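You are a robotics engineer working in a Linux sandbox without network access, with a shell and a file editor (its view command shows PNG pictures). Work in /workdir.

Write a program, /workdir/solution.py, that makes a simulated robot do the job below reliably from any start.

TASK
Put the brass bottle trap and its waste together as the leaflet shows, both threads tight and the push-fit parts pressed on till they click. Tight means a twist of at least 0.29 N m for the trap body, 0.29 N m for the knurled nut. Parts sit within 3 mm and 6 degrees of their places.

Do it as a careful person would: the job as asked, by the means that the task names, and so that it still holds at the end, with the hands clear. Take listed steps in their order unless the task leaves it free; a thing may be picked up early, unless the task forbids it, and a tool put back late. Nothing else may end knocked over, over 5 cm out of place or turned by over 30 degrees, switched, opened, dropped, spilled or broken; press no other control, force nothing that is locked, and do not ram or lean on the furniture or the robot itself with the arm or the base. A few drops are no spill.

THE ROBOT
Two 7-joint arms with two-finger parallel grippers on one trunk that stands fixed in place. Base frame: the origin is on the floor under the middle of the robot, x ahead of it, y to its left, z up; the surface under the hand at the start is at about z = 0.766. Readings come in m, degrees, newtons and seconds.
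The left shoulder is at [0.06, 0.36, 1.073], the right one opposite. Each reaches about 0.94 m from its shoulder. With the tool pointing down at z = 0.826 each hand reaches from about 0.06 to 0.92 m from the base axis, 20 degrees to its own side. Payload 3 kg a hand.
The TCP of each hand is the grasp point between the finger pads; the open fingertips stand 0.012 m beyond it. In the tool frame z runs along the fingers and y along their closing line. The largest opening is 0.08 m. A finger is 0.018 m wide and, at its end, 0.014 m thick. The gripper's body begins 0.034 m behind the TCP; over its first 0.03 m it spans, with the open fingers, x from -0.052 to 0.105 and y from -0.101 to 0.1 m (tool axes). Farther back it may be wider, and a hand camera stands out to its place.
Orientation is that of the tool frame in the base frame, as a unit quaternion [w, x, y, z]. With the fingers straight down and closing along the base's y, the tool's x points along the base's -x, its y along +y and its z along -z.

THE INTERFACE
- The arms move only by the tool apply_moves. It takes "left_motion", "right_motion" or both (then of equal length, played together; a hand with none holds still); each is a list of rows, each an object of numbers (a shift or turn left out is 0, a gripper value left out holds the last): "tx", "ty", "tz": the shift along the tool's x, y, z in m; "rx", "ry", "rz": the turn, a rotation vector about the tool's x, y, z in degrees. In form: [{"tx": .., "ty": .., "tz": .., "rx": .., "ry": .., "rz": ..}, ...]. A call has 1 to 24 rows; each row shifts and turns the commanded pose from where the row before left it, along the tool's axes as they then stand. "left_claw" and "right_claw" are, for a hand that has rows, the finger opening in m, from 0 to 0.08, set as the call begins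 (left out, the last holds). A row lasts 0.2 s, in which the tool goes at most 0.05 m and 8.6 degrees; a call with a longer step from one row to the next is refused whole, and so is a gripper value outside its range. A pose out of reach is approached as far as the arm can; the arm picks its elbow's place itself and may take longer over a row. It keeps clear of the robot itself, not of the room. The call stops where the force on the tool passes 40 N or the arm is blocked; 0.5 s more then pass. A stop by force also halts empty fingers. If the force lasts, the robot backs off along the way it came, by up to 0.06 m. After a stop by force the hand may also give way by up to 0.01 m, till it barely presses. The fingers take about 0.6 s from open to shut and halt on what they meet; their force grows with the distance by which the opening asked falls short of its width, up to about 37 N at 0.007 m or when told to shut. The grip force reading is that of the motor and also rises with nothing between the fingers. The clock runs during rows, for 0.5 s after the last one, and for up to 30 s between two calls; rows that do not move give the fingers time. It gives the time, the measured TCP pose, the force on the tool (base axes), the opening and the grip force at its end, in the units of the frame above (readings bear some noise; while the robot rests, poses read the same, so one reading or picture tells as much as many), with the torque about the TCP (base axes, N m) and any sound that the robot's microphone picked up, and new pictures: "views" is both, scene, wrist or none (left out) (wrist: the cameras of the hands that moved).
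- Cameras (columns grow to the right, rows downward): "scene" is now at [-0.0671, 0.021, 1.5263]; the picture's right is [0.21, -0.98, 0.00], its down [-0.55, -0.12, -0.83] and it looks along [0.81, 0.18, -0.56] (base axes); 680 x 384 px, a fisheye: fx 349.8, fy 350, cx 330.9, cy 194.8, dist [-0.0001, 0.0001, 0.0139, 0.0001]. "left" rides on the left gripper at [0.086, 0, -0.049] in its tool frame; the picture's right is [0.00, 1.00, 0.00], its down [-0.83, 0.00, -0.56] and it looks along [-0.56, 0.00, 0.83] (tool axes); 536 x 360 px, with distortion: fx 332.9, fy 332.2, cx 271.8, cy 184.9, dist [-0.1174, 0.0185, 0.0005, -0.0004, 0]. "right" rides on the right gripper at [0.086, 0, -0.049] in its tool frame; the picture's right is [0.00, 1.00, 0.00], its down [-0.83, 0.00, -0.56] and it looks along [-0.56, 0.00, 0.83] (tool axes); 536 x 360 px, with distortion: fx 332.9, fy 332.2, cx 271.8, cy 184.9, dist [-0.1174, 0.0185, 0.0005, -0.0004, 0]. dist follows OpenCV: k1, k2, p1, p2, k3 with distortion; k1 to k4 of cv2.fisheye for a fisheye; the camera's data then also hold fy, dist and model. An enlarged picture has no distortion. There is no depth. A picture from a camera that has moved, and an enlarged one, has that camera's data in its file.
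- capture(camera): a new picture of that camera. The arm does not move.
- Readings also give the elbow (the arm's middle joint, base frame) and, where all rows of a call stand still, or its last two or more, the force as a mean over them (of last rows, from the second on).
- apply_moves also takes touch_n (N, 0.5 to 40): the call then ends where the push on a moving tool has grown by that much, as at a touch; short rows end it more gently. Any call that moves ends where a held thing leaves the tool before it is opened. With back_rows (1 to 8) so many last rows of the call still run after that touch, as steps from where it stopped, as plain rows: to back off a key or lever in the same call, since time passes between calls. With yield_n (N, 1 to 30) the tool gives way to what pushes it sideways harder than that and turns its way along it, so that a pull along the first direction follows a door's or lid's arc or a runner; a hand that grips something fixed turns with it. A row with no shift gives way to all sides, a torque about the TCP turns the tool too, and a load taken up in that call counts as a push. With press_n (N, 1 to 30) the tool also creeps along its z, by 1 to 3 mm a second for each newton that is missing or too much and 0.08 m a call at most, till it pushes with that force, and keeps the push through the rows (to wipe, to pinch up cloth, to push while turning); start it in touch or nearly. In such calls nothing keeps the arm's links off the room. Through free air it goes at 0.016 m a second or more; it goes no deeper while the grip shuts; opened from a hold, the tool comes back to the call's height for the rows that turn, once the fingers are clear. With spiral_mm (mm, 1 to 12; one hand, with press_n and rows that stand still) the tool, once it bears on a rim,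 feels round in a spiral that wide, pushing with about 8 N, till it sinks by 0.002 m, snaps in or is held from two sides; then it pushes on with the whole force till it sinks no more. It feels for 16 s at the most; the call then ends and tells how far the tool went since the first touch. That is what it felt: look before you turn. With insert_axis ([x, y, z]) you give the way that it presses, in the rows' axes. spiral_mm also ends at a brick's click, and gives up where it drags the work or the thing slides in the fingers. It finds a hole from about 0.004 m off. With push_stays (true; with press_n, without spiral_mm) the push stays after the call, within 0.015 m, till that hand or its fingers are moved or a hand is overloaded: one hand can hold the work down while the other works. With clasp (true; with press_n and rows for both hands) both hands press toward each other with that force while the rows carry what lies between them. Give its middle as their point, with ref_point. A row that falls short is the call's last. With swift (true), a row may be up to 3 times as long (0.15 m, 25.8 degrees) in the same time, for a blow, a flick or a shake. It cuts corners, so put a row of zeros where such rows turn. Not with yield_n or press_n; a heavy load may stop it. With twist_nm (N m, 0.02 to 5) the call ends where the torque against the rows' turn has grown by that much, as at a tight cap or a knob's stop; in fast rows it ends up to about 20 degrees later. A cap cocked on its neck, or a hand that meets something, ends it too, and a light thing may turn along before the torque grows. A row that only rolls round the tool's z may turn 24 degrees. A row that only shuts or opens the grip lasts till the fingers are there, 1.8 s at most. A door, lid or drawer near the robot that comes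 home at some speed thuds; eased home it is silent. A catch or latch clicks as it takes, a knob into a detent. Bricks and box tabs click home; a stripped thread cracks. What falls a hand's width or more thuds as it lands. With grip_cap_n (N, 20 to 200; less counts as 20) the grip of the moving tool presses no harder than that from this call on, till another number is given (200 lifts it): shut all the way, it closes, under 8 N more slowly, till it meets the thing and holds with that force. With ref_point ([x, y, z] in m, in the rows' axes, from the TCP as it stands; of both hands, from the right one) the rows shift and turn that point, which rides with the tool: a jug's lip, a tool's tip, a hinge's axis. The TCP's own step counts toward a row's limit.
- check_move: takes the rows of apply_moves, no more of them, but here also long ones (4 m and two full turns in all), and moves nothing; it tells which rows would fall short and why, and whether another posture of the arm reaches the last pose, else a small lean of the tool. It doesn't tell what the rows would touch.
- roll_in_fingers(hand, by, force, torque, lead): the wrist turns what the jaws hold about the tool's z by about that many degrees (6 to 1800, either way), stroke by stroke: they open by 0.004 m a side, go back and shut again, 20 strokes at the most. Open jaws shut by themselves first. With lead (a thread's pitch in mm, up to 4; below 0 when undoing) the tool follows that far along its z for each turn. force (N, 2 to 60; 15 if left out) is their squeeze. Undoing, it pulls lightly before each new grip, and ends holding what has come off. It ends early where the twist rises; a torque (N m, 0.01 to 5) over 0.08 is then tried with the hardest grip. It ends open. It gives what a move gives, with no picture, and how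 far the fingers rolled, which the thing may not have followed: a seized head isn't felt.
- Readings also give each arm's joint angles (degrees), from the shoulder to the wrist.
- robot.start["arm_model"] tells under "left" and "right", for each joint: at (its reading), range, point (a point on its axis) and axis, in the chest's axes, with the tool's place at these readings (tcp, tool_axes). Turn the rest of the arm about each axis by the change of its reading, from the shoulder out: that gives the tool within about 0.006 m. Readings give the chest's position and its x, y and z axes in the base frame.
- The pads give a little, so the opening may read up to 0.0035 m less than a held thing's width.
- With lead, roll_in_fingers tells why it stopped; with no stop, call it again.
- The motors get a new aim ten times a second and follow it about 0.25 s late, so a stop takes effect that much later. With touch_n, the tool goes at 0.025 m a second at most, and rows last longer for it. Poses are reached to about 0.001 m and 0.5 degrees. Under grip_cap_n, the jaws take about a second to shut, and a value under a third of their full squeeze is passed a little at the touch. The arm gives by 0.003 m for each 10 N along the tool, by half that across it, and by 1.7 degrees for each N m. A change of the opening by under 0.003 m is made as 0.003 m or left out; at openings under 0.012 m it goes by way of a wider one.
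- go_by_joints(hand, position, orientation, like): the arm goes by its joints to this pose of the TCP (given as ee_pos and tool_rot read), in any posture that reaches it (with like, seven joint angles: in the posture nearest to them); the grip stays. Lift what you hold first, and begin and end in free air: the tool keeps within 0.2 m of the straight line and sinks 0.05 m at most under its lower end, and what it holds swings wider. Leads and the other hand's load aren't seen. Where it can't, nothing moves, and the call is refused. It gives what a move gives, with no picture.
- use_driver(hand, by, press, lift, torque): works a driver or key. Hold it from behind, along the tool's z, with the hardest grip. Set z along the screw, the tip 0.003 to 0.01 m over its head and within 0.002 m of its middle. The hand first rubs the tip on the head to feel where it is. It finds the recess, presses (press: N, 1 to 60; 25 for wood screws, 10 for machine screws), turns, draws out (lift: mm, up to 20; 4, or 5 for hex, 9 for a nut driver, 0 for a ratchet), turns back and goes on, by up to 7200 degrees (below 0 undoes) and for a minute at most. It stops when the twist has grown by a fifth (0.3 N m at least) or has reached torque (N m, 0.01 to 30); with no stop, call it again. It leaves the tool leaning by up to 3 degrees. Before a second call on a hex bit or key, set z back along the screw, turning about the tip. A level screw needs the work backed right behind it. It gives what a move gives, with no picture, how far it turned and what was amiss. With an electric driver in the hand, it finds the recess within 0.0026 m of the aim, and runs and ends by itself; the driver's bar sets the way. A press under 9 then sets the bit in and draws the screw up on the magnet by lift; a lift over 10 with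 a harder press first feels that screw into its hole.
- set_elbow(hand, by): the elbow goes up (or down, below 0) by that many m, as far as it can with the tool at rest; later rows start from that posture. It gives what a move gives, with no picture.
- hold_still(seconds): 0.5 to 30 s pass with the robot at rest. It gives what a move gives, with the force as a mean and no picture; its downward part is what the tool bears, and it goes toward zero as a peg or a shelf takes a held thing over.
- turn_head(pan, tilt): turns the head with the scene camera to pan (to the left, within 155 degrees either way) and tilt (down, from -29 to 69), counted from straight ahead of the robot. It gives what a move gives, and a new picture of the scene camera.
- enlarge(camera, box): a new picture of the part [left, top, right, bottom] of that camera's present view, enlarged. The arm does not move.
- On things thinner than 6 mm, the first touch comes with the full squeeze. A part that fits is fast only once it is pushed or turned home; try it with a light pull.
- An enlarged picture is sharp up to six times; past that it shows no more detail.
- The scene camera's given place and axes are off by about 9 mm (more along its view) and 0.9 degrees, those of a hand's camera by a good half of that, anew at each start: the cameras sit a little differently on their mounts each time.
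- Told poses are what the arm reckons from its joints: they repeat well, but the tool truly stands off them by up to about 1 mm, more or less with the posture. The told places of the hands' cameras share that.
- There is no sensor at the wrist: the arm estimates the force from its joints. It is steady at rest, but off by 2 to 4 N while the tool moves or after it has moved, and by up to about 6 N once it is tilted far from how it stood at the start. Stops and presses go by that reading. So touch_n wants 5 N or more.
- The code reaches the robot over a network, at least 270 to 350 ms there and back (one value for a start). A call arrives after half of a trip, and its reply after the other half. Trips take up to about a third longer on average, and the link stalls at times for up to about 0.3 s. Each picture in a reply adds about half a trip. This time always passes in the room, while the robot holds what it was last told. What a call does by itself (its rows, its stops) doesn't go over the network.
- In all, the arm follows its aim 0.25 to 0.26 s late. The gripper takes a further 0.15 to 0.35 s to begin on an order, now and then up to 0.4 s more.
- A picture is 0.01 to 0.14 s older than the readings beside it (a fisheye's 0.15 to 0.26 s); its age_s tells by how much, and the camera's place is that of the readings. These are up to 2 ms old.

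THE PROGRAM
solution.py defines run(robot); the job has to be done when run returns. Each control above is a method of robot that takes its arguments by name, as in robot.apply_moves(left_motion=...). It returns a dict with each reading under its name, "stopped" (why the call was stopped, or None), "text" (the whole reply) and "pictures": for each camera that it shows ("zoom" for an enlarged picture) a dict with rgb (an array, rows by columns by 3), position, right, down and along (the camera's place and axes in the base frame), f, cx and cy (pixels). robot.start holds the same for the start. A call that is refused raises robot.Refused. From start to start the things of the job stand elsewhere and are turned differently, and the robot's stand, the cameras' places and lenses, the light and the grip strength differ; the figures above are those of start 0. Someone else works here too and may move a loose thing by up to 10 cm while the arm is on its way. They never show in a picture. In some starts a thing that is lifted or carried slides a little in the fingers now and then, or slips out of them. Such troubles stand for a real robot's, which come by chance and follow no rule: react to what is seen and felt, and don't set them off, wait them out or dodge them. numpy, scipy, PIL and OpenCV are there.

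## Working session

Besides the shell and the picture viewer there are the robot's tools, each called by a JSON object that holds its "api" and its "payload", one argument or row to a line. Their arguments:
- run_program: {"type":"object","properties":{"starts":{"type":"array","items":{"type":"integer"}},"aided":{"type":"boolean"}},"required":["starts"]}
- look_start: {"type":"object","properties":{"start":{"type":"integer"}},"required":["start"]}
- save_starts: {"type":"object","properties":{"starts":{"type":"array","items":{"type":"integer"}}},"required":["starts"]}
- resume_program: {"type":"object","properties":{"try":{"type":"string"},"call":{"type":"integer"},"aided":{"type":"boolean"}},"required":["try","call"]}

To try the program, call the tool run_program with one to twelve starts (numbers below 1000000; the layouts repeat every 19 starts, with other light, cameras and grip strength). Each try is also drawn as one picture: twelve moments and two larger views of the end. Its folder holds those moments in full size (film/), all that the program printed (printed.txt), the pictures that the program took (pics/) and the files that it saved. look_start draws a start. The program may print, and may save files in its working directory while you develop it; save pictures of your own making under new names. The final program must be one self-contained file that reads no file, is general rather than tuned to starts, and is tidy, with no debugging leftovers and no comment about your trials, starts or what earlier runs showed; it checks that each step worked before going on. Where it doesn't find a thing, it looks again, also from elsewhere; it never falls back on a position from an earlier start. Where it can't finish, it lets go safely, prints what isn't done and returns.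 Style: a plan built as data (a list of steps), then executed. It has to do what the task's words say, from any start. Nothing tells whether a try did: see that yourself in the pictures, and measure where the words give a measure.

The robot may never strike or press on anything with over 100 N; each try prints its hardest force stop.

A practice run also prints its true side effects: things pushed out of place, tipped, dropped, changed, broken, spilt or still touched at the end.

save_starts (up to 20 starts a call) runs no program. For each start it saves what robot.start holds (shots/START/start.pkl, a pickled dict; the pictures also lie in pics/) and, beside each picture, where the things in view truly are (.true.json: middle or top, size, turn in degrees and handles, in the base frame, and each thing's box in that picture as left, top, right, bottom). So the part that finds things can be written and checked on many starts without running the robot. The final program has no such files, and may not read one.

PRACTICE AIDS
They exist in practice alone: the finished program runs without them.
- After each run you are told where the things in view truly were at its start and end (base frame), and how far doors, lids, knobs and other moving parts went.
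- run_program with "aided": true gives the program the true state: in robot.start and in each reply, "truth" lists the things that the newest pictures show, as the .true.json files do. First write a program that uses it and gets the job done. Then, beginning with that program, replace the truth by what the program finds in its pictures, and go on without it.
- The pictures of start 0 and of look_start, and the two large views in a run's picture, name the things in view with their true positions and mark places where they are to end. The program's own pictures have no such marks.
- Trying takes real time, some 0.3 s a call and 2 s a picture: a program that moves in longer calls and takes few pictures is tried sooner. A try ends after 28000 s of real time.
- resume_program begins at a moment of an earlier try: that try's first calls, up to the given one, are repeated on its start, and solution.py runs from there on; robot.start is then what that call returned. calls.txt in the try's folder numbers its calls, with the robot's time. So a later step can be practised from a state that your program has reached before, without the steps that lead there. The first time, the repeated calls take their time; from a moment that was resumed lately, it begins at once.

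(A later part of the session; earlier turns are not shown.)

```bash
cd /workdir/src; cat c_vision.py
```

```text
# ---------------------------------------------------------------- seeing

BINS = 12
# A colour is a range of blue over red (1 for grey) and a range of brightness (1 for the median).
COLOURS = {"brass": ((0, 0.5), (0, 9)), "blue": ((1.5, 99), (0, 9)),
           "white": ((0.8, 1.25), (1.1, 9)), "dark": ((0.7, 1.5), (0, 0.7))}


class View:
    """An enlarged picture, with the pose of its camera and that camera's blue over red for grey."""

    def __init__(self, picture, correction, grey):
        self.rgb = picture["rgb"]
        self.grey = grey
        self.told = camera_pose(picture)
        self.camera = self.told @ correction
        self.f = picture["f"]
        self.centre = np.array([picture["cx"], picture["cy"]])
        self.size = np.array(self.rgb.shape[1::-1])
        self.maps = {}

    @property
    def eye(self):
        return self.camera[:3, 3]

    def project(self, points):
        local = apply(inverse(self.camera), points)
        return self.centre + self.f * local[..., :2] / np.maximum(local[..., 2:], MM)

    def shows(self, points):
        pixels = self.project(points)
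        return ((pixels > 2) & (pixels < self.size - 3)).all(axis=-1)

    def coloured(self, colour):
        """The mask of the pixels of a colour."""
        image = cv2.GaussianBlur(self.rgb.astype(np.float32) + 3, (0, 0), 1)
        tint, light = image[..., 2] / image[..., 0] / self.grey, image[..., 0] / np.median(image[..., 0])
        (cold, warm), (dim, bright) = COLOURS[colour]
        return ((tint > cold) & (tint < warm) & (light > dim) & (light < bright)).astype(np.uint8)

    def share(self, mask, points):
        """The share of the points (along the last axis but one) that fall on the mask."""
        pixels = np.clip(np.round(self.project(points)), 0, self.size - 1).astype(int)
        return (mask[pixels[..., 1], pixels[..., 0]] * self.shows(points)).mean(axis=-1)

    def blank(self, mask, solids):
        """Clear the mask where the solids stand."""
        for shape, pose in solids:
            pixels = self.project(apply(pose, shape.skin(shape.reach / 8)))
            cv2.fillConvexPoly(mask, cv2.convexHull(np.clip(pixels, -2e4, 2e4).astype(np.int32)), 0)

    def edge_maps(self, blur):
        """For each edge direction, how clearly each pixel shows such an edge; stacked."""
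        if blur not in self.maps:
            image = cv2.GaussianBlur(np.log(self.rgb.astype(np.float32) + 25), (0, 0), blur)
            gx, gy = cv2.Sobel(image, -1, 1, 0) / 8, cv2.Sobel(image, -1, 0, 1) / 8
            xx, xy, yy = (gx * gx).sum(2), (gx * gy).sum(2), (gy * gy).sum(2)
            energy = xx + yy + 1e-9
            weight = np.sqrt(energy) / (np.sqrt(energy) + 0.024 / blur ** 0.8)
            angles = np.arange(BINS) * np.pi / BINS
            self.maps[blur] = np.vstack([
                weight * cv2.pow((c * c * xx + 2 * c * s * xy + s * s * yy) / energy, 6)
                for c, s in np.c_[np.cos(angles), np.sin(angles)].astype(np.float32)])
        return self.maps[blur]

    def agreement(self, pixels, normals, blur):
        """How well each of several outlines (rows of pixels) lies on edges, from 0 to 1."""
        layer = np.round(np.arctan2(normals[:, 1], normals[:, 0]) * BINS / np.pi) % BINS
        height = len(self.rgb)
        rows = np.clip(pixels[..., 1], 0, height - 1) + (layer * height).astype(np.float32)
        return np.concatenate([
            cv2.remap(self.edge_maps(blur), np.ascontiguousarray(pixels[i:i + 30000, :, 0]),
                      rows[i:i + 30000], cv2.INTER_LINEAR).mean(axis=1)
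            for i in range(0, len(rows), 30000)])


def camera_pose(picture):
    pose = shift(picture["position"])
    axes = np.array([picture["right"], picture["down"], picture["along"]]).T
    pose[:3, :3] = Rotation.from_matrix(axes).as_matrix()
    return pose


def unhidden(view, points, solids):
    """Which of the points none of the solids hides from the camera."""
    seen = np.ones(len(points), bool)
    for shape, pose in solids:
        local = apply(inverse(pose), points[seen]).astype(np.float32)
        ways = unit(apply(inverse(pose), view.eye) - local).astype(np.float32)
        nearest = ((shape.centre - local) * ways).sum(axis=1)
        first = np.maximum(nearest - shape.reach, 0.5 * MM)[:, None]
        steps = (first + np.arange(0, 2 * shape.reach, 0.6 * MM)).astype(np.float32)
        seen[seen] = ~shape.holds(local[:, None] + steps[..., None] * ways[:, None]).any(axis=1)
    return seen


def outline(view, part, pose, blockers, gap):
    """The part's visible edge points, about gap pixels apart, and their normals in the picture."""
    step = gap * np.linalg.norm(part.middle(pose) - view.eye) / view.f
    points, tangents = [], []
    for shape, place in part.solids(pose):
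        local, ways = shape.edges(apply(inverse(place), view.eye), step)
        points.append(apply(place, local))
        tangents.append(ways @ place[:3, :3].T)
    points, tangents = np.vstack(points), np.vstack(tangents)
    seen = view.shows(points)
    seen[seen] = unhidden(view, points[seen], part.solids(pose) + list(blockers))
    points, tangents = points[seen], tangents[seen]
    ways = view.project(points + 1e-4 * tangents) - view.project(points)
    return points, unit(ways[:, ::-1] * [-1, 1] + 1e-9)


def slide(way, span):
    """A freedom of a fit: a shift along a direction, by up to span either way."""
    return np.r_[way, 0, 0, 0], span


def swing(axis, span, lever=np.zeros(3)):
    """A freedom of a fit: a turn about an axis, from which a lever leads to the part's middle."""
    return np.r_[np.cross(np.radians(axis), lever), axis], span


def level(span):
    return [slide(X, span), slide(Y, span)]


def leaning(span):
    return [swing(X, span), swing(Y, span)]


def search(view, part, pose, freedoms, blur, blockers=(), rounds=0):
    """The best pose on a grid over the freedoms, then refined in so many rounds; with its score."""
    points, normals = outline(view, part, pose, blockers, 3 + 1.5 * blur)
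    if len(points) < 25:
        return 0.0, pose
    twists = np.array([twist for twist, _ in freedoms])
    middle = part.middle(pose)
    speeds = twists[:, None, :3] + np.cross(np.radians(twists[:, None, 3:]), points - middle)
    pixels = view.project(points)
    slopes = (view.project(points + 1e-5 * speeds) - pixels) / 1e-5
    steps = 0.9 * blur / np.sqrt(((slopes * normals).sum(axis=2) ** 2).mean(axis=1) + 1e-6)
    counts = [int(span / step + 0.5) for (_, span), step in zip(freedoms, steps)]
    grid = np.stack(np.meshgrid(*[np.arange(-n, n + 1) for n in counts]), -1).reshape(-1, len(counts))
    around = np.array(list(itertools.product((0, -1, 1), repeat=len(counts))))
    limits = np.array([span for _, span in freedoms]) + 2 * steps
    flat = slopes.reshape(len(counts), -1).astype(np.float32)
    best = np.zeros(len(counts))
    for _ in range(rounds + 1):
        trials = np.clip(best + grid * steps, -limits, limits)
        moved = (trials.astype(np.float32) @ flat).reshape(len(trials), -1, 2) + pixels.astype(np.float32)
        scores = view.agreement(moved, normals, blur) - 0.015 * ((trials / limits) ** 2).sum(axis=1)
        if not grid[scores.argmax()].any() or grid is not around:
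            steps = steps / 2
        best, grid = trials[scores.argmax()], around
    twist = best @ twists
    return float(scores.max()), shift(twist[:3]) @ turn(twist[3:], middle) @ pose


def scale_of(view, part, point):
    """Half the size of the part at a point, in pixels."""
    return view.f * part.shape.reach / np.linalg.norm(point - view.eye)


def blurs_for(view, part, point):
    scale = scale_of(view, part, point)
    return (4, 2) if scale > 80 else (2,) if scale > 40 else (1.2,)


def fit(view, part, pose, freedoms, blockers=()):
    """Fit the part's outline to the picture, from coarse to fine. Gives the score and the pose."""
    for blur in blurs_for(view, part, part.middle(pose)):
        _, pose = search(view, part, pose, freedoms, blur, blockers, rounds=6)
        freedoms = [(twist, span / 6) for twist, span in freedoms]
    return search(view, part, pose, freedoms, 1.2, blockers, rounds=10)


def better(likely, possible):
    """Of two fits the likely one, unless the other is clearly better."""
    return possible if possible[0] > likely[0] + 0.06 else likely


def evidence(view, part, score, pose, blockers=()):
    """How much speaks for a fit: one that accounts for more edges counts for more."""
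    return (score - 0.25) * len(outline(view, part, pose, blockers, 6)[0])


def scan(view, part, spots, mask):
    """Fits of the part, upright or at rest on its side, at those spots where the mask suits it."""
    gaps = cv2.distanceTransform(1 - mask, cv2.DIST_L2, 3)
    middles = spots + Z * part.shape.height / 3
    spots = spots[view.share(gaps < scale_of(view, part, spots.mean(axis=0)), middles[:, None]) > 0]
    if not len(spots):
        return []
    rough, skin = [], np.vstack([apply(pose, shape.skin(part.shape.reach / 6))
                                 for shape, pose in part.solids(np.eye(4)) if shape is not STAND])
    for lean in (0, *part.rests):
        for heading in range(0, 360, 20) if lean or part.extras else [0]:
            rest = part.resting(lean, heading)
            sample = shift(spots.mean(axis=0)) @ rest
            seen = apply(rest, skin[unhidden(view, apply(sample, skin), part.solids(sample))])
            fills = view.share(gaps < 1.5, spots[:, None] + seen[::len(seen) // 30 + 1])
            for i in peaks(spots, fills):
                blur = blurs_for(view, part, spots[i])[0]
                score, pose = search(view, part, shift(spots[i]) @ rest, level(0.008), blur)
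                rough.append((evidence(view, part, score * fills[i], pose), fills[i], pose))
    hits = []
    for _, fill, pose in sorted(rough, key=lambda hit: -hit[0]):
        if len(hits) < 8 and not any(agree(part, pose, other, 0.02, 35) for _, other in hits):
            score, pose = fit(view, part, pose, lying_freely(part, pose, 0.004))
            hits.append((score * fill ** 0.5, pose))
    return sorted(hits, key=lambda hit: -evidence(view, part, *hit))


def agree(part, one, other, distance, angle=11):
    """Whether two poses of a part are alike."""
    ways = (0, 2) if part.extras else (2,)
    return (np.linalg.norm(part.middle(one) - part.middle(other)) < distance
            and all(one[:3, way] @ other[:3, way] > np.cos(np.radians(angle)) for way in ways))


def lying_freely(part, pose, span):
    """The freedoms of a part that rests on a level surface."""
    return level(span) + ([swing(Z, 12)] if lean_of(pose) > 10 or part.extras else [])


def peaks(spots, fills):
    """The indices of the best filled spots, well apart from each other."""
    fills = fills.copy()
    while fills.max() > 0.6:
        best = fills.argmax()
        fills[np.linalg.norm(spots - spots[best], axis=1) < 0.03] = 0
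        yield best


def calibrate(sightings, guess):
    """A camera's error on its mount and the place of a point, from sightings of that point.

    A sighting is the told pose of the camera and where the point was seen in its frame.
    """
    def correction(unknowns):
        return shift(unknowns[:3] * MM) @ turn(unknowns[3:6])

    def misses(unknowns):
        point = guess + unknowns[6:] * MM
        rows = [unknowns[:3] / 30, unknowns[3:6] / 3]
        for told, seen in sightings:
            miss = (apply(inverse(told @ correction(unknowns)), point) - seen) / MM
            rows.append(miss - 0.7 * unit(seen) * (miss @ unit(seen)))
        return np.concatenate(rows)

    result = least_squares(misses, np.zeros(9))
    return correction(result.x), guess + result.x[6:] * MM, abs(result.fun[6:]).max() * MM
```

```bash
cd /workdir/src; cat d_room.py e_hand.py
```

```text
# ---------------------------------------------------------------- the room and the arms

COUNTER_HEIGHT = 0.766
# In the kit's frame: the origin is on the board under the bottle, x points at the leaflet.
COUNTER = Block((-355, 350), (-385, 900), (-800, -9))
BOARD = Block((-100, 210), (-370, 210), (-9, 0))
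LEAFLET = Block((0, 100), (-370, 50), (0, 320)), shift(X * 0.0945) @ turn(Y * 21.3)
JUG = Turned([(0, 0), (62, 0), (62, 138), (0, 138)]), shift([0.272, 0.24, 0])
KEEP_OUT = [
    Block((-90, 350), (228, 900), (-9, 38)),       # small toiletries beside the board
    Block((-150, 350), (295, 900), (-9, 60)),
    Block((100, 350), (300, 900), (-9, 275)),      # tall bottles
    Block((250, 350), (-385, 900), (-9, 140)),     # glasses behind the board
    Block((190, 350), (-24, 900), (535, 1500)),    # wall cupboard
    Block((350, 900), (-900, 900), (-800, 1500)),  # walls
    Block((-900, 900), (-900, -685), (-800, 1500))]
TRUNK = Block((-300, 110), (-170, 170), (0, 1650))

# In the tool's frame.
FINGERTIP = 0.012
HAND_BODY = np.vstack([block.skin(0.013) for block in (
    Block((-22, 22), (-102, 102), (-100, -34)), Block((-32, 32), (-65, 65), (-105, -50)),
    Block((-52, -32), (-18, 18), (-100, -48)), Block((66, 106), (-20, 20), (-69, -30)))])


def fingers(opening):
    """The two fingers at an opening, as solids in the tool's frame."""
    return [(block, turn(Z * side) @ shift(Y * opening / 2)) for side in (0, 180) for block in (
        Block((-9, 9), (0, 15.5), (3, 12)), Block((-9, 9), (0, 20), (-8, 3)),
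        Block((-10.5, 10.5), (0, 27), (-34, -8)))]


def hand_balls(opening, load=None):
    """The hand and what it holds, as points in the tool's frame with a margin for each."""
    groups = [(HAND_BODY, 4 * MM)]
    groups += [(apply(pose, block.skin(0.01)), MM / 2) for block, pose in fingers(opening)]
    if load:
        groups += [(apply(pose, shape.skin(0.012)), 2 * MM) for shape, pose in load[0].solids(load[1])]
    return (np.vstack([points for points, _ in groups]),
            np.concatenate([np.full(len(points), margin) for points, margin in groups]))


class Room:
    """Where the kit and its parts are, and what the arms have to keep clear of."""

    def __init__(self, kit):
        self.kit = kit
        self.loose = {}
        self.fitted = {BOTTLE: np.eye(4)}

    def pose_of(self, part):
        return self.kit @ self.fitted[part] if part in self.fitted else self.loose[part]

    def on_axis(self, height, heading=0.0):
        """The pose of an upright part on the trap's axis, with its foot at a height in mm."""
        return self.kit @ shift(Z * height * MM) @ turn(Z * heading)

    def height_of(self, pose):
        return (pose[2, 3] - self.kit[2, 3]) / MM

    def heading_of(self, pose):
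        return heading_of(self.kit[:3, :3].T @ pose[:3, 0])

    def stack(self, but=None):
        return [solid for part in self.fitted if part is not but
                for solid in part.solids(self.pose_of(part))]

    def ground(self, points):
        """The points on the stand, the board or the counter that lie under these points."""
        local = apply(inverse(self.kit), points)
        local[..., 2] = COUNTER.high[2]
        for block in (BOARD, STAND):
            over = ((local > block.low) & (local < block.high))[..., :2].all(axis=-1)
            local[..., 2] = np.where(over, block.high[2], local[..., 2])
        return apply(self.kit, local)

    def spots(self):
        """A grid of the places where a loose part can be."""
        local = np.mgrid[-0.34:0.22:0.004, -0.38:0.33:0.004, 0:1].reshape(3, -1).T
        block, pose = LEAFLET
        return self.ground(apply(self.kit, local[block.distance(apply(inverse(pose), local)) > 0.008]))

    def solids(self, snug):
        """All solids, each with whether the hand may come close to it."""
        yield from ((block, self.kit, True) for block in (COUNTER, BOARD))
        yield from ((block, self.kit, False) for block in KEEP_OUT)
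        yield from ((shape, self.kit @ pose, False) for shape, pose in (LEAFLET, JUG))
        yield TRUNK, np.eye(4), False
        for part in (*self.fitted, *self.loose):
            yield from ((*solid, part in snug) for solid in part.solids(self.pose_of(part)))

    def clearance(self, points, margins, snug=()):
        """The least free gap round each set of balls; close work counts only where it touches."""
        least = np.full(points.shape[:-2], 0.1)
        centres = points.mean(axis=-2)
        reach = (np.linalg.norm(points - centres[..., None, :], axis=-1) + margins).max(axis=-1)
        for shape, pose, close in self.solids(snug):
            near = shape.distance(apply(inverse(pose), centres)) < reach + 0.05
            gaps = (shape.distance(apply(inverse(pose), points[near])) - margins).min(axis=-1)
            least[near] = np.minimum(least[near], np.where(close & (gaps >= 0), 0.1, gaps))
        return least

    def hand_clearance(self, poses, balls, snug=()):
        """The least free gap round a hand in each of the poses."""
        points = balls[0] @ np.swapaxes(poses[..., :3, :3], -1, -2) + poses[..., None, :3, 3]
        return self.clearance(points, balls[1], snug)

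    def gaps(self, arm, postures, balls):
        """The least free gap round an arm and its hand in each posture."""
        tools = arm.forward(postures.reshape(-1, 7))[0].reshape(*postures.shape[:-1], 4, 4)
        return np.minimum(self.hand_clearance(tools, balls), self.clearance(arm.balls(postures), arm.RADII))


class Arm:
    """The kinematics of one arm, for many postures (rows of joint angles) at once."""

    RADII = np.array([75, 75, 75, 70, 60, 50, 70, 65, 65, 65, 58]) * MM
    EASY = np.array([15, 10, 0, 105, 0, 65, -20])

    def __init__(self, model, chest):
        self.zero = np.array(model["at"])
        self.low, self.high = np.array(model["range"]).T
        self.points = apply(chest, np.array(model["point"]))
        self.axes = unit(np.array(model["axis"])) @ chest[:3, :3].T
        self.tool = shift(model["tcp"])
        self.tool[:3, :3] = Rotation.from_matrix(np.array(model["tool_axes"]).T).as_matrix()
        self.tool = chest @ self.tool
        spread = np.array([60, 45, 75, 45, 120, 55, 130]) * np.random.default_rng(0).uniform(-1, 1, (24, 7))
        spread[:3, :6], spread[:3, 6] = 0, (-110, 0, 80)
        self.seeds = self.EASY + spread

    def forward(self, joints):
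        """The tool's pose, and a point on and the direction of each joint's axis."""
        turned, moved = np.eye(3) * np.ones((len(joints), 1, 1)), np.zeros((len(joints), 3))
        points, axes = [], []
        for point, axis, angle in zip(self.points, self.axes, (joints - self.zero).T):
            points.append(turned @ point + moved)
            axes.append(turned @ axis)
            turned = turned @ Rotation.from_rotvec(angle[:, None] * axis, degrees=True).as_matrix()
            moved = points[-1] - turned @ point
        chain = np.eye(4) * np.ones((len(joints), 1, 1))
        chain[:, :3, :3], chain[:, :3, 3] = turned, moved
        return chain @ self.tool, np.stack(points, axis=1), np.stack(axes, axis=1)

    def solve(self, goals, joints, rounds):
        """The postures nearest to the given ones that reach the goals, and whether they do."""
        for _ in range(rounds):
            tools, points, axes = self.forward(joints)
            turns = Rotation.from_matrix(goals[:, :3, :3] @ np.swapaxes(tools[:, :3, :3], 1, 2))
            misses = np.c_[goals[:, :3, 3] - tools[:, :3, 3], turns.as_rotvec() / 4]
            slopes = np.concatenate([np.cross(axes, tools[:, None, :3, 3] - points), axes / 4], axis=2)
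            weights = np.linalg.solve(np.swapaxes(slopes, 1, 2) @ slopes + 3e-4 * np.eye(6), misses[..., None])
            steps = np.degrees(slopes @ weights)[..., 0]
            steps /= np.maximum(1, abs(steps).max(axis=1, keepdims=True) / 17)
            joints = np.clip(joints + steps, self.low, self.high)
        return joints, np.linalg.norm(misses, axis=1) < MM

    def follow(self, paths, joints, rounds=14):
        """The postures along each path of poses, and whether the whole path is reached."""
        postures, reached = [], True
        for goals in np.swapaxes(paths, 0, 1):
            joints, there = self.solve(goals, joints, 14 if postures else rounds)
            postures.append(joints)
            reached = reached & there
        return np.stack(postures, axis=1), reached

    def play(self, postures):
        """How far the joints stay from their stops."""
        return np.minimum(postures - self.low, self.high - postures).min(axis=-1)

    def balls(self, postures):
        """The middles of the balls of RADII that cover the links from the elbow on."""
        tools, points, axes = self.forward(postures.reshape(-1, 7))
        elbow, wrist, side, back = points[:, 3], points[:, 4], axes[:, 5], -tools[:, :3, 2]
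        up = axes[:, 4] * np.sign(((elbow - wrist) * axes[:, 4]).sum(axis=1, keepdims=True))
        balls = [points[:, 2], elbow + 0.04 * axes[:, 3], elbow - 0.04 * axes[:, 3], wrist + 0.25 * up,
                 wrist + 0.17 * up + 0.05 * side, wrist + 0.09 * up + 0.08 * side, wrist + 0.075 * side,
                 wrist - 0.01 * side, *(tools[:, :3, 3] + back * way for way in (0.232, 0.167, 0.125))]
        return np.stack(balls, axis=1).reshape(*postures.shape[:-1], -1, 3)


@dataclass
class Option:
    """A way of doing something: the tool's poses, its cost and, once solved, the first posture."""
    cost: float
    path: list
    joints: np.ndarray = None


def best_option(room, arm, options, balls, snug=(), limit=np.inf):
    """The cheapest option under the limit that the arm can follow with room to spare, or None."""
    options = [option for option in options if option.cost < limit]
    if not options:
        return None
    paths = np.array([option.path for option in options])
    gaps = room.hand_clearance(paths, balls, snug).min(axis=1)
    costs = np.array([option.cost for option in options]) + 2.5 * np.clip(1 - gaps / 0.02, 0, 1) ** 2
    order = [i for i in np.argsort(costs) if gaps[i] >= 0]
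    best = None
    while order and costs[order[0]] < limit:
        batch, order = np.repeat(order[:8], len(arm.seeds)), order[8:]
        seeds = np.resize(arm.seeds, (len(batch), 7))
        postures, reached = arm.follow(paths[batch], seeds, rounds=35)
        play = arm.play(postures).min(axis=1)
        gap = room.clearance(arm.balls(postures), arm.RADII).min(axis=1)
        totals = (costs[batch] + 3 * np.clip(1 - play / 30, 0, 1) + 1.5 * np.clip(1 - gap / 0.04, 0, 1)
                  + (((postures - arm.EASY) / (arm.high - arm.low)) ** 2).sum(axis=2).mean(axis=1))
        smooth = abs(np.diff(postures[..., :6], axis=1)).max(axis=(1, 2), initial=0) < 50
        totals[~(reached & smooth & (play > 8) & (gap > 0))] = np.inf
        i = totals.argmin()
        if totals[i] < limit:
            limit = totals[i]
            best = Option(limit, options[batch[i]].path, postures[i, 0])
    return best


def clear_routes(room, arm, joints, start, goal, goal_joints, balls):
    """Routes between two poses, the lowest first: straight up, across by joints, straight down.

    A route is given as the two ends of its crossing and the posture at the second one.
    """
    low = min(start[2, 3], goal[2, 3])
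    lifts = np.array([[-back * room.kit[:3, 0] + Z * max(0, low + rise - end[2, 3]) for end in (start, goal)]
                      for back in (0, 0.08) for rise in (0, 0.03, 0.06, 0.1, 0.15, 0.2, 0.26, 0.32)])
    legs, usable = [], True
    for end, posture, ways in ((start, joints, lifts[:, 0]), (goal, goal_joints, lifts[:, 1])):
        paths = np.array([[shift(way * share) @ end for share in np.linspace(0, 1, 5)] for way in ways])
        postures, reached = arm.follow(paths, np.tile(posture, (len(ways), 1)))
        usable = usable & reached & (arm.play(postures[:, -1]) > min(8, arm.play(posture) - 1))
        legs.append(postures)
    crossing = np.linspace(legs[0][:, -1], legs[1][:, -1], 22, axis=1)
    postures = np.concatenate([legs[0], crossing, legs[1][:, ::-1]], axis=1)
    gaps = room.gaps(arm, postures, balls)
    wanted = np.minimum(0.015, np.linspace(gaps[:, 0], gaps[:, -1], gaps.shape[1], axis=1) - 2 * MM)
    wanted[:, :5], wanted[:, -5:] = np.minimum(0.002, gaps[:, :1] - MM), np.minimum(0.002, gaps[:, -1:] - MM)
    usable = usable & (gaps > np.minimum(wanted, 0.004)).all(axis=1)
    order = np.argsort(np.maximum(wanted - gaps, 0).max(axis=1), kind="stable")
    return [(shift(lifts[i, 0]) @ start, shift(lifts[i, 1]) @ goal, legs[1][i, -1]) for i in order if usable[i]]


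# ---------------------------------------------------------------- cameras and hands

ROW = "tx", "ty", "tz", "rx", "ry", "rz"


class Camera:
    def __init__(self, robot, name):
        self.robot, self.name = robot, name
        self.lens = robot.start["pictures"][name]
        image = self.lens["rgb"] + 3.0
        self.grey = np.percentile(image[..., 2] / image[..., 0], 70)
        self.correction = np.eye(4)

    def look(self, pose, points):
        """An enlarged picture of the points, from the camera at a pose."""
        local = apply(inverse(pose), points)
        across = np.hypot(local[:, :1], local[:, 1:2]) + 1e-9
        reach = np.minimum(np.arctan2(across, local[:, 2:]), 1.2)
        if self.lens["model"] != "fisheye":
            reach = reach + reach ** 3 / 4
        pixels = [self.lens["cx"], self.lens["cy"]] + self.lens["f"] * reach * local[:, :2] / across
        size = np.array(self.lens["rgb"].shape[1::-1])
        low = np.clip(pixels.min(axis=0), 0, size - 60)
        high = np.clip(pixels.max(axis=0), low + 60, size)
        reply = self.robot.enlarge(camera=self.name, box=[int(edge) for edge in (*low, *high)])
        return View(reply["pictures"]["zoom"], self.correction, self.grey)


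class Hand:
    """One arm with its gripper and camera. It keeps track of the pose last asked of it."""

    def __init__(self, robot, side, sounds):
        self.robot, self.side, self.sounds, self.reply = robot, side, sounds, robot.start
        chest = shift(robot.start["chest position"])
        chest[:3, :3] = np.array(robot.start["chest axes"]).T
        self.arm = Arm(robot.start["arm_model"][side], chest)
        self.camera = Camera(robot, side)
        self.mount = inverse(self.measured) @ camera_pose(self.camera.lens)
        self.rest = tool_pose([0.33, 0.43 if side == "left" else -0.43, 1.08])
        self.pose = self.measured
        self.opening = self.reading("gripper_width")
        self.load = None

    def reading(self, name):
        return np.array(self.reply[f"{self.side}_{name}"], float)

    @property
    def measured(self):
        pose = shift(self.reading("ee_pos"))
        pose[:3, :3] = Rotation.from_quat(np.roll(self.reading("tool_rot"), -1)).as_matrix()
        return pose

    @property
    def joints(self):
        return self.reading("joint angles")

    def solids(self):
        """The fingers, and the part between them, as things that hide others."""
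        held = self.load[0].solids(self.load[1]) if self.load else []
        return [(shape, self.measured @ pose) for shape, pose in fingers(self.reading("gripper_width")) + held]

    def balls(self):
        return hand_balls(self.reading("gripper_width"), self.load)

    def look(self, centres, radius):
        """An enlarged picture of one or more points and what lies within a radius of them."""
        camera = self.measured @ self.mount
        around = radius * circle(1, 0.3) @ camera[:3, :3].T
        return self.camera.look(camera, np.vstack([centre + around for centre in np.atleast_2d(centres)]))

    def note(self, reply, goal):
        """Take in the reply to a move. Tells whether a guard ended it; other stops are trouble."""
        self.reply, stop = reply, reply["stopped"] or ""
        self.sounds += [line for line in reply["text"].splitlines() if line.startswith("heard")]
        way, measured = goal[:3, 3] - self.pose[:3, 3], self.measured
        if "row's line" in stop and way.any():
            goal = shift(unit(way) * (unit(way) @ (measured - goal)[:3, 3])) @ goal
        elif stop or np.linalg.norm((measured - goal)[:3, 3]) > 0.015:
            goal = measured
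        self.pose = goal
        if self.load and ("left the tool" in stop or self.reading("gripper_width") < self.load[0].width * MM / 3):
            self.load = None
            raise Trouble("it slipped out of the fingers")
        if stop and "asked" not in stop:
            raise Trouble(f"the {self.side} hand was stopped: {stop}")
        return bool(stop)

    def play(self, poses, **options):
        """Go through the poses, one row each. Tells whether a guard ended the move."""
        for first in range(0, len(poses), 24):
            rows, goal = [], self.pose
            for pose in poses[first:first + 24]:
                step = inverse(goal) @ pose
                way, rotation = step[:3, 3].round(4), rotation_of(step).round(1)
                rows.append(dict(zip(ROW, np.r_[way, rotation].tolist())))
                goal = goal @ shift(way) @ turn(rotation)
            if self.note(self.robot.apply_moves(**{f"{self.side}_motion": rows}, **options), goal):
                return True
        return False

    def glide(self, goal, step=0.04, **options):
        """Go straight to a pose, in rows of at most a step."""
        way, rotation = (goal - self.pose)[:3, 3], rotation_of(goal @ inverse(self.pose))
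        count = int(max(np.linalg.norm(way) / step, np.linalg.norm(rotation) / 8)) + 1
        return self.play([shift(way * share) @ turn(rotation * share, self.pose[:3, 3]) @ self.pose
                          for share in np.arange(1, count + 1) / count], **options)

    def feel(self, goal, force, step=0.002):
        """Go toward a pose till something resists with a force. Tells whether something did."""
        before = None
        while self.glide(goal, step, touch_n=force):
            if before is not None and np.linalg.norm(self.measured[:3, 3] - before) < MM:
                return True
            before = self.measured[:3, 3]
        return False

    def swing_to(self, goal, joints):
        """Go to a pose by the joints."""
        rotation = np.roll(Rotation.from_matrix(goal[:3, :3]).as_quat(), 1)
        self.note(self.robot.go_by_joints(hand=self.side, position=goal[:3, 3].tolist(),
                                          orientation=rotation.tolist(), like=joints.tolist()), goal)

    def open(self, width):
        self.load = None
        if abs(width - self.opening) > MM:
            self.opening = width
            self.play([self.pose], **{f"{self.side}_claw": float(width)})

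    def shut(self, force=200):
        """Shut the fingers, and give the width of what they hold."""
        self.opening = 0.0
        self.play([self.pose], grip_cap_n=force, **{f"{self.side}_claw": 0.0})
        return float(self.reading("gripper_width"))
```

```bash
cd /workdir/src; cat f_job.py
```

```text
# ---------------------------------------------------------------- the work

GOOD_FIT = 0.48
HEAD_POSES = (0, 48), (25, 45), (-25, 45), (0, 32), (0, 62)
# Views of the bottle that tell a hand camera's error: yaw, shift toward the robot, height.
CALIBRATION_VIEWS = (0, 0.05, 0.215), (-60, 0, 0.165), (60, 0, 0.165), (0, 0, 0.12)
YAWS = range(-180, 180, 10)
HOVER = 35  # mm over the trap at which a held part is measured
TILTS = 0, 15, -15, 30, -30, 45, -45, 60, -60, 68, -68, 78, -78, 90, -90


class Bench:
    """Getting about and finding things."""

    def __init__(self, robot):
        self.robot = robot
        self.sounds = []
        self.hands = [Hand(robot, side, self.sounds) for side in ("left", "right")]
        self.hand = self.hands[0]
        self.head = Camera(robot, "scene")
        self.head_pose = None
        self.room = None
        self.misses = []

    def choose(self, options, opening, snug=(), hands=None):
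        """Make the hand that is best for one of the options the working one; give that option."""
        best = None
        for hand in hands or sorted(self.hands, key=lambda hand: hand is not self.hand):
            limit = best.cost - 0.4 if best else np.inf
            option = best_option(self.room, hand.arm, options, hand_balls(opening), snug, limit)
            if option:
                best, chosen = option, hand
        if best is None:
            raise Trouble("neither hand can get there")
        self.hand = chosen
        return best

    def cross(self, hand, goal, joints):
        """Take a hand to a pose by a clear route, if there is one."""
        routes = clear_routes(self.room, hand.arm, hand.joints, hand.pose, goal, joints, hand.balls())
        for up, over, posture in routes[:4]:
            if not np.allclose(up, hand.pose):
                hand.glide(up)
            try:
                hand.swing_to(over, posture)
            except self.robot.Refused:
                continue
            if not np.allclose(over, goal):
                hand.glide(goal)
            return True
        return False

    def park(self, hand):
        if np.linalg.norm((hand.pose - hand.rest)[:3, 3]) < 0.01:
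            return
        if self.room is None:
            hand.glide(hand.rest)
            return
        joints = hand.arm.solve(hand.rest[None], hand.arm.seeds[1:2], 40)[0][0]
        for _ in range(4):
            if self.cross(hand, hand.rest, joints):
                return
            self.edge_away(hand)
        raise Trouble(f"the {hand.side} hand finds no way back")

    def edge_away(self, hand):
        """Move a hand a little, whichever way gives it the most room."""
        paths = np.array([[shift(way * length) @ hand.pose for length in (0.02, 0.04)]
                          for way in (-hand.pose[:3, 2], Z, X, -X, Y, -Y)])
        postures, reached = hand.arm.follow(paths, np.tile(hand.joints, (len(paths), 1)))
        gaps = self.room.gaps(hand.arm, postures, hand.balls()).min(axis=1)
        hand.glide(paths[np.where(reached, gaps, -1).argmax(), -1], touch_n=12)

    def park_both(self):
        for hand in self.hands:
            self.park(hand)

    def travel(self, option):
        """Take the working hand to the beginning of an option, with the other one out of the way."""
        self.park(self.hands[self.hand is self.hands[0]])
        if not self.cross(self.hand, option.path[0], option.joints):
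            self.park(self.hand)
            if not self.cross(self.hand, option.path[0], option.joints):
                raise Trouble("there is no clear way")

    def look_down_on(self, point, radius, height=0.08, yaw=0):
        """A picture of a point from a hand that goes over it."""
        options = [Option(abs(wrapped(turned - yaw)) / 90 + abs(tilt) / 30,
                          [tool_pose(point, turned, tilt) @ shift(-Z * height)])
                   for turned in YAWS for tilt in (0, 20, -20)]
        self.travel(self.choose(options, 0.08))
        return self.hand.look(point, radius)

    def find_kit(self):
        """Find the bottle in its stand with the head camera."""
        self.park_both()
        spots = np.mgrid[0.25:1.0:0.006, -0.7:0.7:0.006, 0:1].reshape(3, -1).T
        spots[:, 2] = COUNTER_HEIGHT - COUNTER.high[2]
        for pan, tilt in HEAD_POSES:
            self.turn_head(pan, tilt)
            view = self.head.look(self.head_pose, apply(self.head_pose, circle(1, 0.3) * 0.48 + Z))
            for score, pose in scan(view, BOTTLE, spots, view.coloured("brass"))[:1]:
                if score > 0.4:
                    self.room = Room(shift(pose[:3, 3]) @ turn(Z * ((heading_of(pose[:3, 0]) + 45) % 90 - 45)))
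                    return
        raise Trouble("the bottle is nowhere to be seen")

    def turn_head(self, pan, tilt):
        reply = self.robot.turn_head(pan=float(pan), tilt=float(tilt))
        self.head_pose = camera_pose(reply["pictures"]["scene"])

    def measure_kit(self):
        """Measure the bottle's place and each hand camera's error; the height comes from a touch."""
        for hand in self.hands[::-1]:
            views = [self.view_bottle(hand, *where) for where in CALIBRATION_VIEWS]
            for span in (0.02, 0.004):
                self.calibrate_from(hand, views, span)
        lift = self.touch_bottle()
        self.room.kit = shift(Z * lift) @ self.room.kit
        for hand in self.hands:
            hand.camera.correction = shift(hand.mount[:3, :3].T @ Z * -lift) @ hand.camera.correction

    def view_bottle(self, hand, yaw, back, height):
        room = self.room
        inward = unit(apply(inverse(room.kit), hand.arm.points[0]) * [1, 1, 0])
        options = [Option(abs(turned) / 60 + pull / 0.04,
                          [room.kit @ tool_pose(Z * height - X * back + inward * pull, yaw + turned)])
                   for turned in (0, 20, -20) for pull in (0, 0.02, 0.04, 0.06)]
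        self.travel(self.choose(options, 0.08, hands=[hand]))
        view = hand.look(BOTTLE.middle(room.kit), 0.065 + back)
        if back:
            score, room.kit = fit(view, BOTTLE, room.kit, level(back))
            if score < 0.3:
                raise Trouble("the hand camera does not see the bottle")
        return view

    def calibrate_from(self, hand, views, span):
        room, sightings, headings = self.room, [], []
        middle = BOTTLE.middle(room.kit)
        for view in views:
            view.camera = view.told @ hand.camera.correction
            freedoms = level(span) + [slide(unit(middle - view.eye), 0.7 * span), swing(Z, 2)]
            _, pose = fit(view, BOTTLE, room.kit, freedoms)
            sightings.append((view.told, apply(inverse(view.camera), BOTTLE.middle(pose))))
            headings.append(heading_of(pose[:3, 0]))
        correction, point, miss = calibrate(sightings, middle)
        if miss > span:
            raise Trouble("the views of the bottle disagree")
        hand.camera.correction = shift(hand.mount[:3, :3].T @ Z * (point - middle)[2]) @ correction
        room.kit = shift([*point[:2], room.kit[2, 3]]) @ turn(Z * np.median(headings))

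    def touch_bottle(self):
        """Feel the bottle's rim with the fingertips; tell how much higher it is than thought."""
        rim = BOTTLE.shape.height + FINGERTIP
        options = [Option(abs(yaw) / 90, [self.room.kit @ tool_pose(Z * (rim + 0.02), yaw)]) for yaw in YAWS]
        self.travel(self.choose(options, 0.03))
        self.hand.open(0.03)
        above = self.hand.pose
        touched = self.hand.feel(shift(-Z * 0.045) @ above, 6)
        height = self.hand.measured[2, 3] - 0.4 * MM
        self.hand.glide(above)
        if not touched:
            raise Trouble("the bottle's rim was not felt")
        return height - rim - self.room.kit[2, 3]

    def find_parts(self):
        self.survey(self.overview(), LOOSE_PARTS)

    def overview(self):
        """The head camera's pictures of the four quarters of the work place, set right by the bottle."""
        self.park_both()
        spots = self.room.spots()[::7]
        way = spots.mean(axis=0) - self.head_pose[:3, 3]
        self.turn_head(heading_of(way), 90 - np.degrees(np.arccos(-unit(way)[2])))
        offsets = (spots - self.room.kit[:3, 3] + [0.06, 0.025, 0])[:, :2]
        quarters = [spots[(offsets * side > -0.06).all(axis=1)] for side in itertools.product((1, -1), repeat=2)]
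        views = [self.head.look(self.head_pose, np.vstack([quarter, quarter + Z * 0.1])) for quarter in quarters]
        score, pose = fit(views[0], BOTTLE, self.room.kit, level(0.05), self.room.stack(but=BOTTLE))
        for view in views if score > 0.35 else ():
            view.camera = shift((self.room.kit - pose)[:3, 3]) @ view.camera
        return views

    def survey(self, views, parts):
        """Note where the parts are: the best fits go first, and no two share a place in a picture."""
        room, hits, spots = self.room, [], self.room.spots()
        free = {view: np.ones(view.rgb.shape[:2], np.uint8) for view in views}
        for view in views:
            view.blank(free[view], [(part.shape, room.pose_of(part)) for part in room.fitted])
            for part in parts:
                room.loose.pop(part, None)
                mask = view.coloured(part.colour) * free[view]
                for score, pose in scan(view, part, spots + Z * part.pedestal * MM, mask):
                    score -= 0.15 * sum(other is part and agree(part, pose, missed, 0.02, 35)
                                        for other, missed in self.misses)
                    hits.append((view, part, score, pose))
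        for view, part, score, pose in sorted(hits, key=lambda hit: -evidence(*hit)):
            skin = apply(pose, part.shape.skin(0.005))
            if score > 0.33 and part not in room.loose and view.share(free[view], skin) > 0.5:
                room.loose[part] = pose
                for other in views:
                    other.blank(free[other], part.solids(pose))

    def find(self, part):
        """Look for a part with the head camera and, failing that, with the hands all round."""
        alike = [other for other in LOOSE_PARTS if other.colour == part.colour and other not in self.room.fitted]
        self.survey(self.overview(), alike)
        for x, y, yaw in (0.05, -0.08, 70), (0.05, 0.1, -70), (0, -0.26, 0), (-0.2, -0.2, 0), (-0.2, 0.15, 0):
            if part in self.room.loose:
                return
            known = dict(self.room.loose)
            view = self.look_down_on(apply(self.room.kit, np.array([x, y, 0])), 0.3, 0.28, yaw)
            self.survey([view], [part])
            self.room.loose.update(known)
        if part not in self.room.loose:
            raise Trouble("it is nowhere to be seen")

    def examine(self, part):
        """Fit a loose part anew in a close picture; forget its place if it is not there."""
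        room, hand = self.room, self.hand
        guess = room.loose.pop(part)
        view = hand.look(part.middle(guess), part.shape.reach + 0.025 + 0.02 * bool(part.extras))
        blockers = hand.solids() + room.stack()
        hits = [fit(view, part, guess, lying_freely(part, guess, 0.02), blockers)]
        if hits[0][0] < GOOD_FIT + 0.07 or part.extras:
            spots = room.spots() + Z * part.pedestal * MM
            spots = spots[np.linalg.norm((spots - part.middle(guess))[:, :2], axis=1) < 0.04]
            hits += [fit(view, part, pose, lying_freely(part, pose, 0.004), blockers)
                     for _, pose in scan(view, part, spots, view.coloured(part.colour))[:3]]
        hit = max(hits, key=lambda hit: evidence(view, part, *hit, blockers))
        depth = slide(unit(part.middle(hit[1]) - view.eye), 0.014)
        free = fit(view, part, hit[1], level(0.003) + [depth] + leaning(8), blockers)
        score, pose = hit if agree(part, hit[1], free[1], 0.0035, 4) else better(hit, free)
        if score < GOOD_FIT or any(np.linalg.norm(other.middle(place) - part.middle(pose)) < 0.02
                                   for other, place in room.loose.items()):
            self.misses.append((part, guess))
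            return None
        room.loose[part] = pose
        return pose

    def locate_trap(self, view, part):
        """Set the trap's axis by a close picture: first by all of the trap, then by one of its parts."""
        room, pose = self.room, self.room.pose_of(part)
        others, hand = room.stack(but=part), self.hand.solids()
        trap = replace(part, extras=[(shape, inverse(pose) @ place) for shape, place in room.stack()])
        score, seen = fit(view, trap, pose, level(0.004), hand)
        if score > 0.33 + 0.025 * np.linalg.norm((seen - pose)[:3, 3]) / MM:
            score, closer = search(view, part, seen, level(0.0006), 1.2, hand + others, rounds=8)
            room.kit = shift(((closer if score > 0.4 else seen) - pose)[:3, 3]) @ room.kit
```

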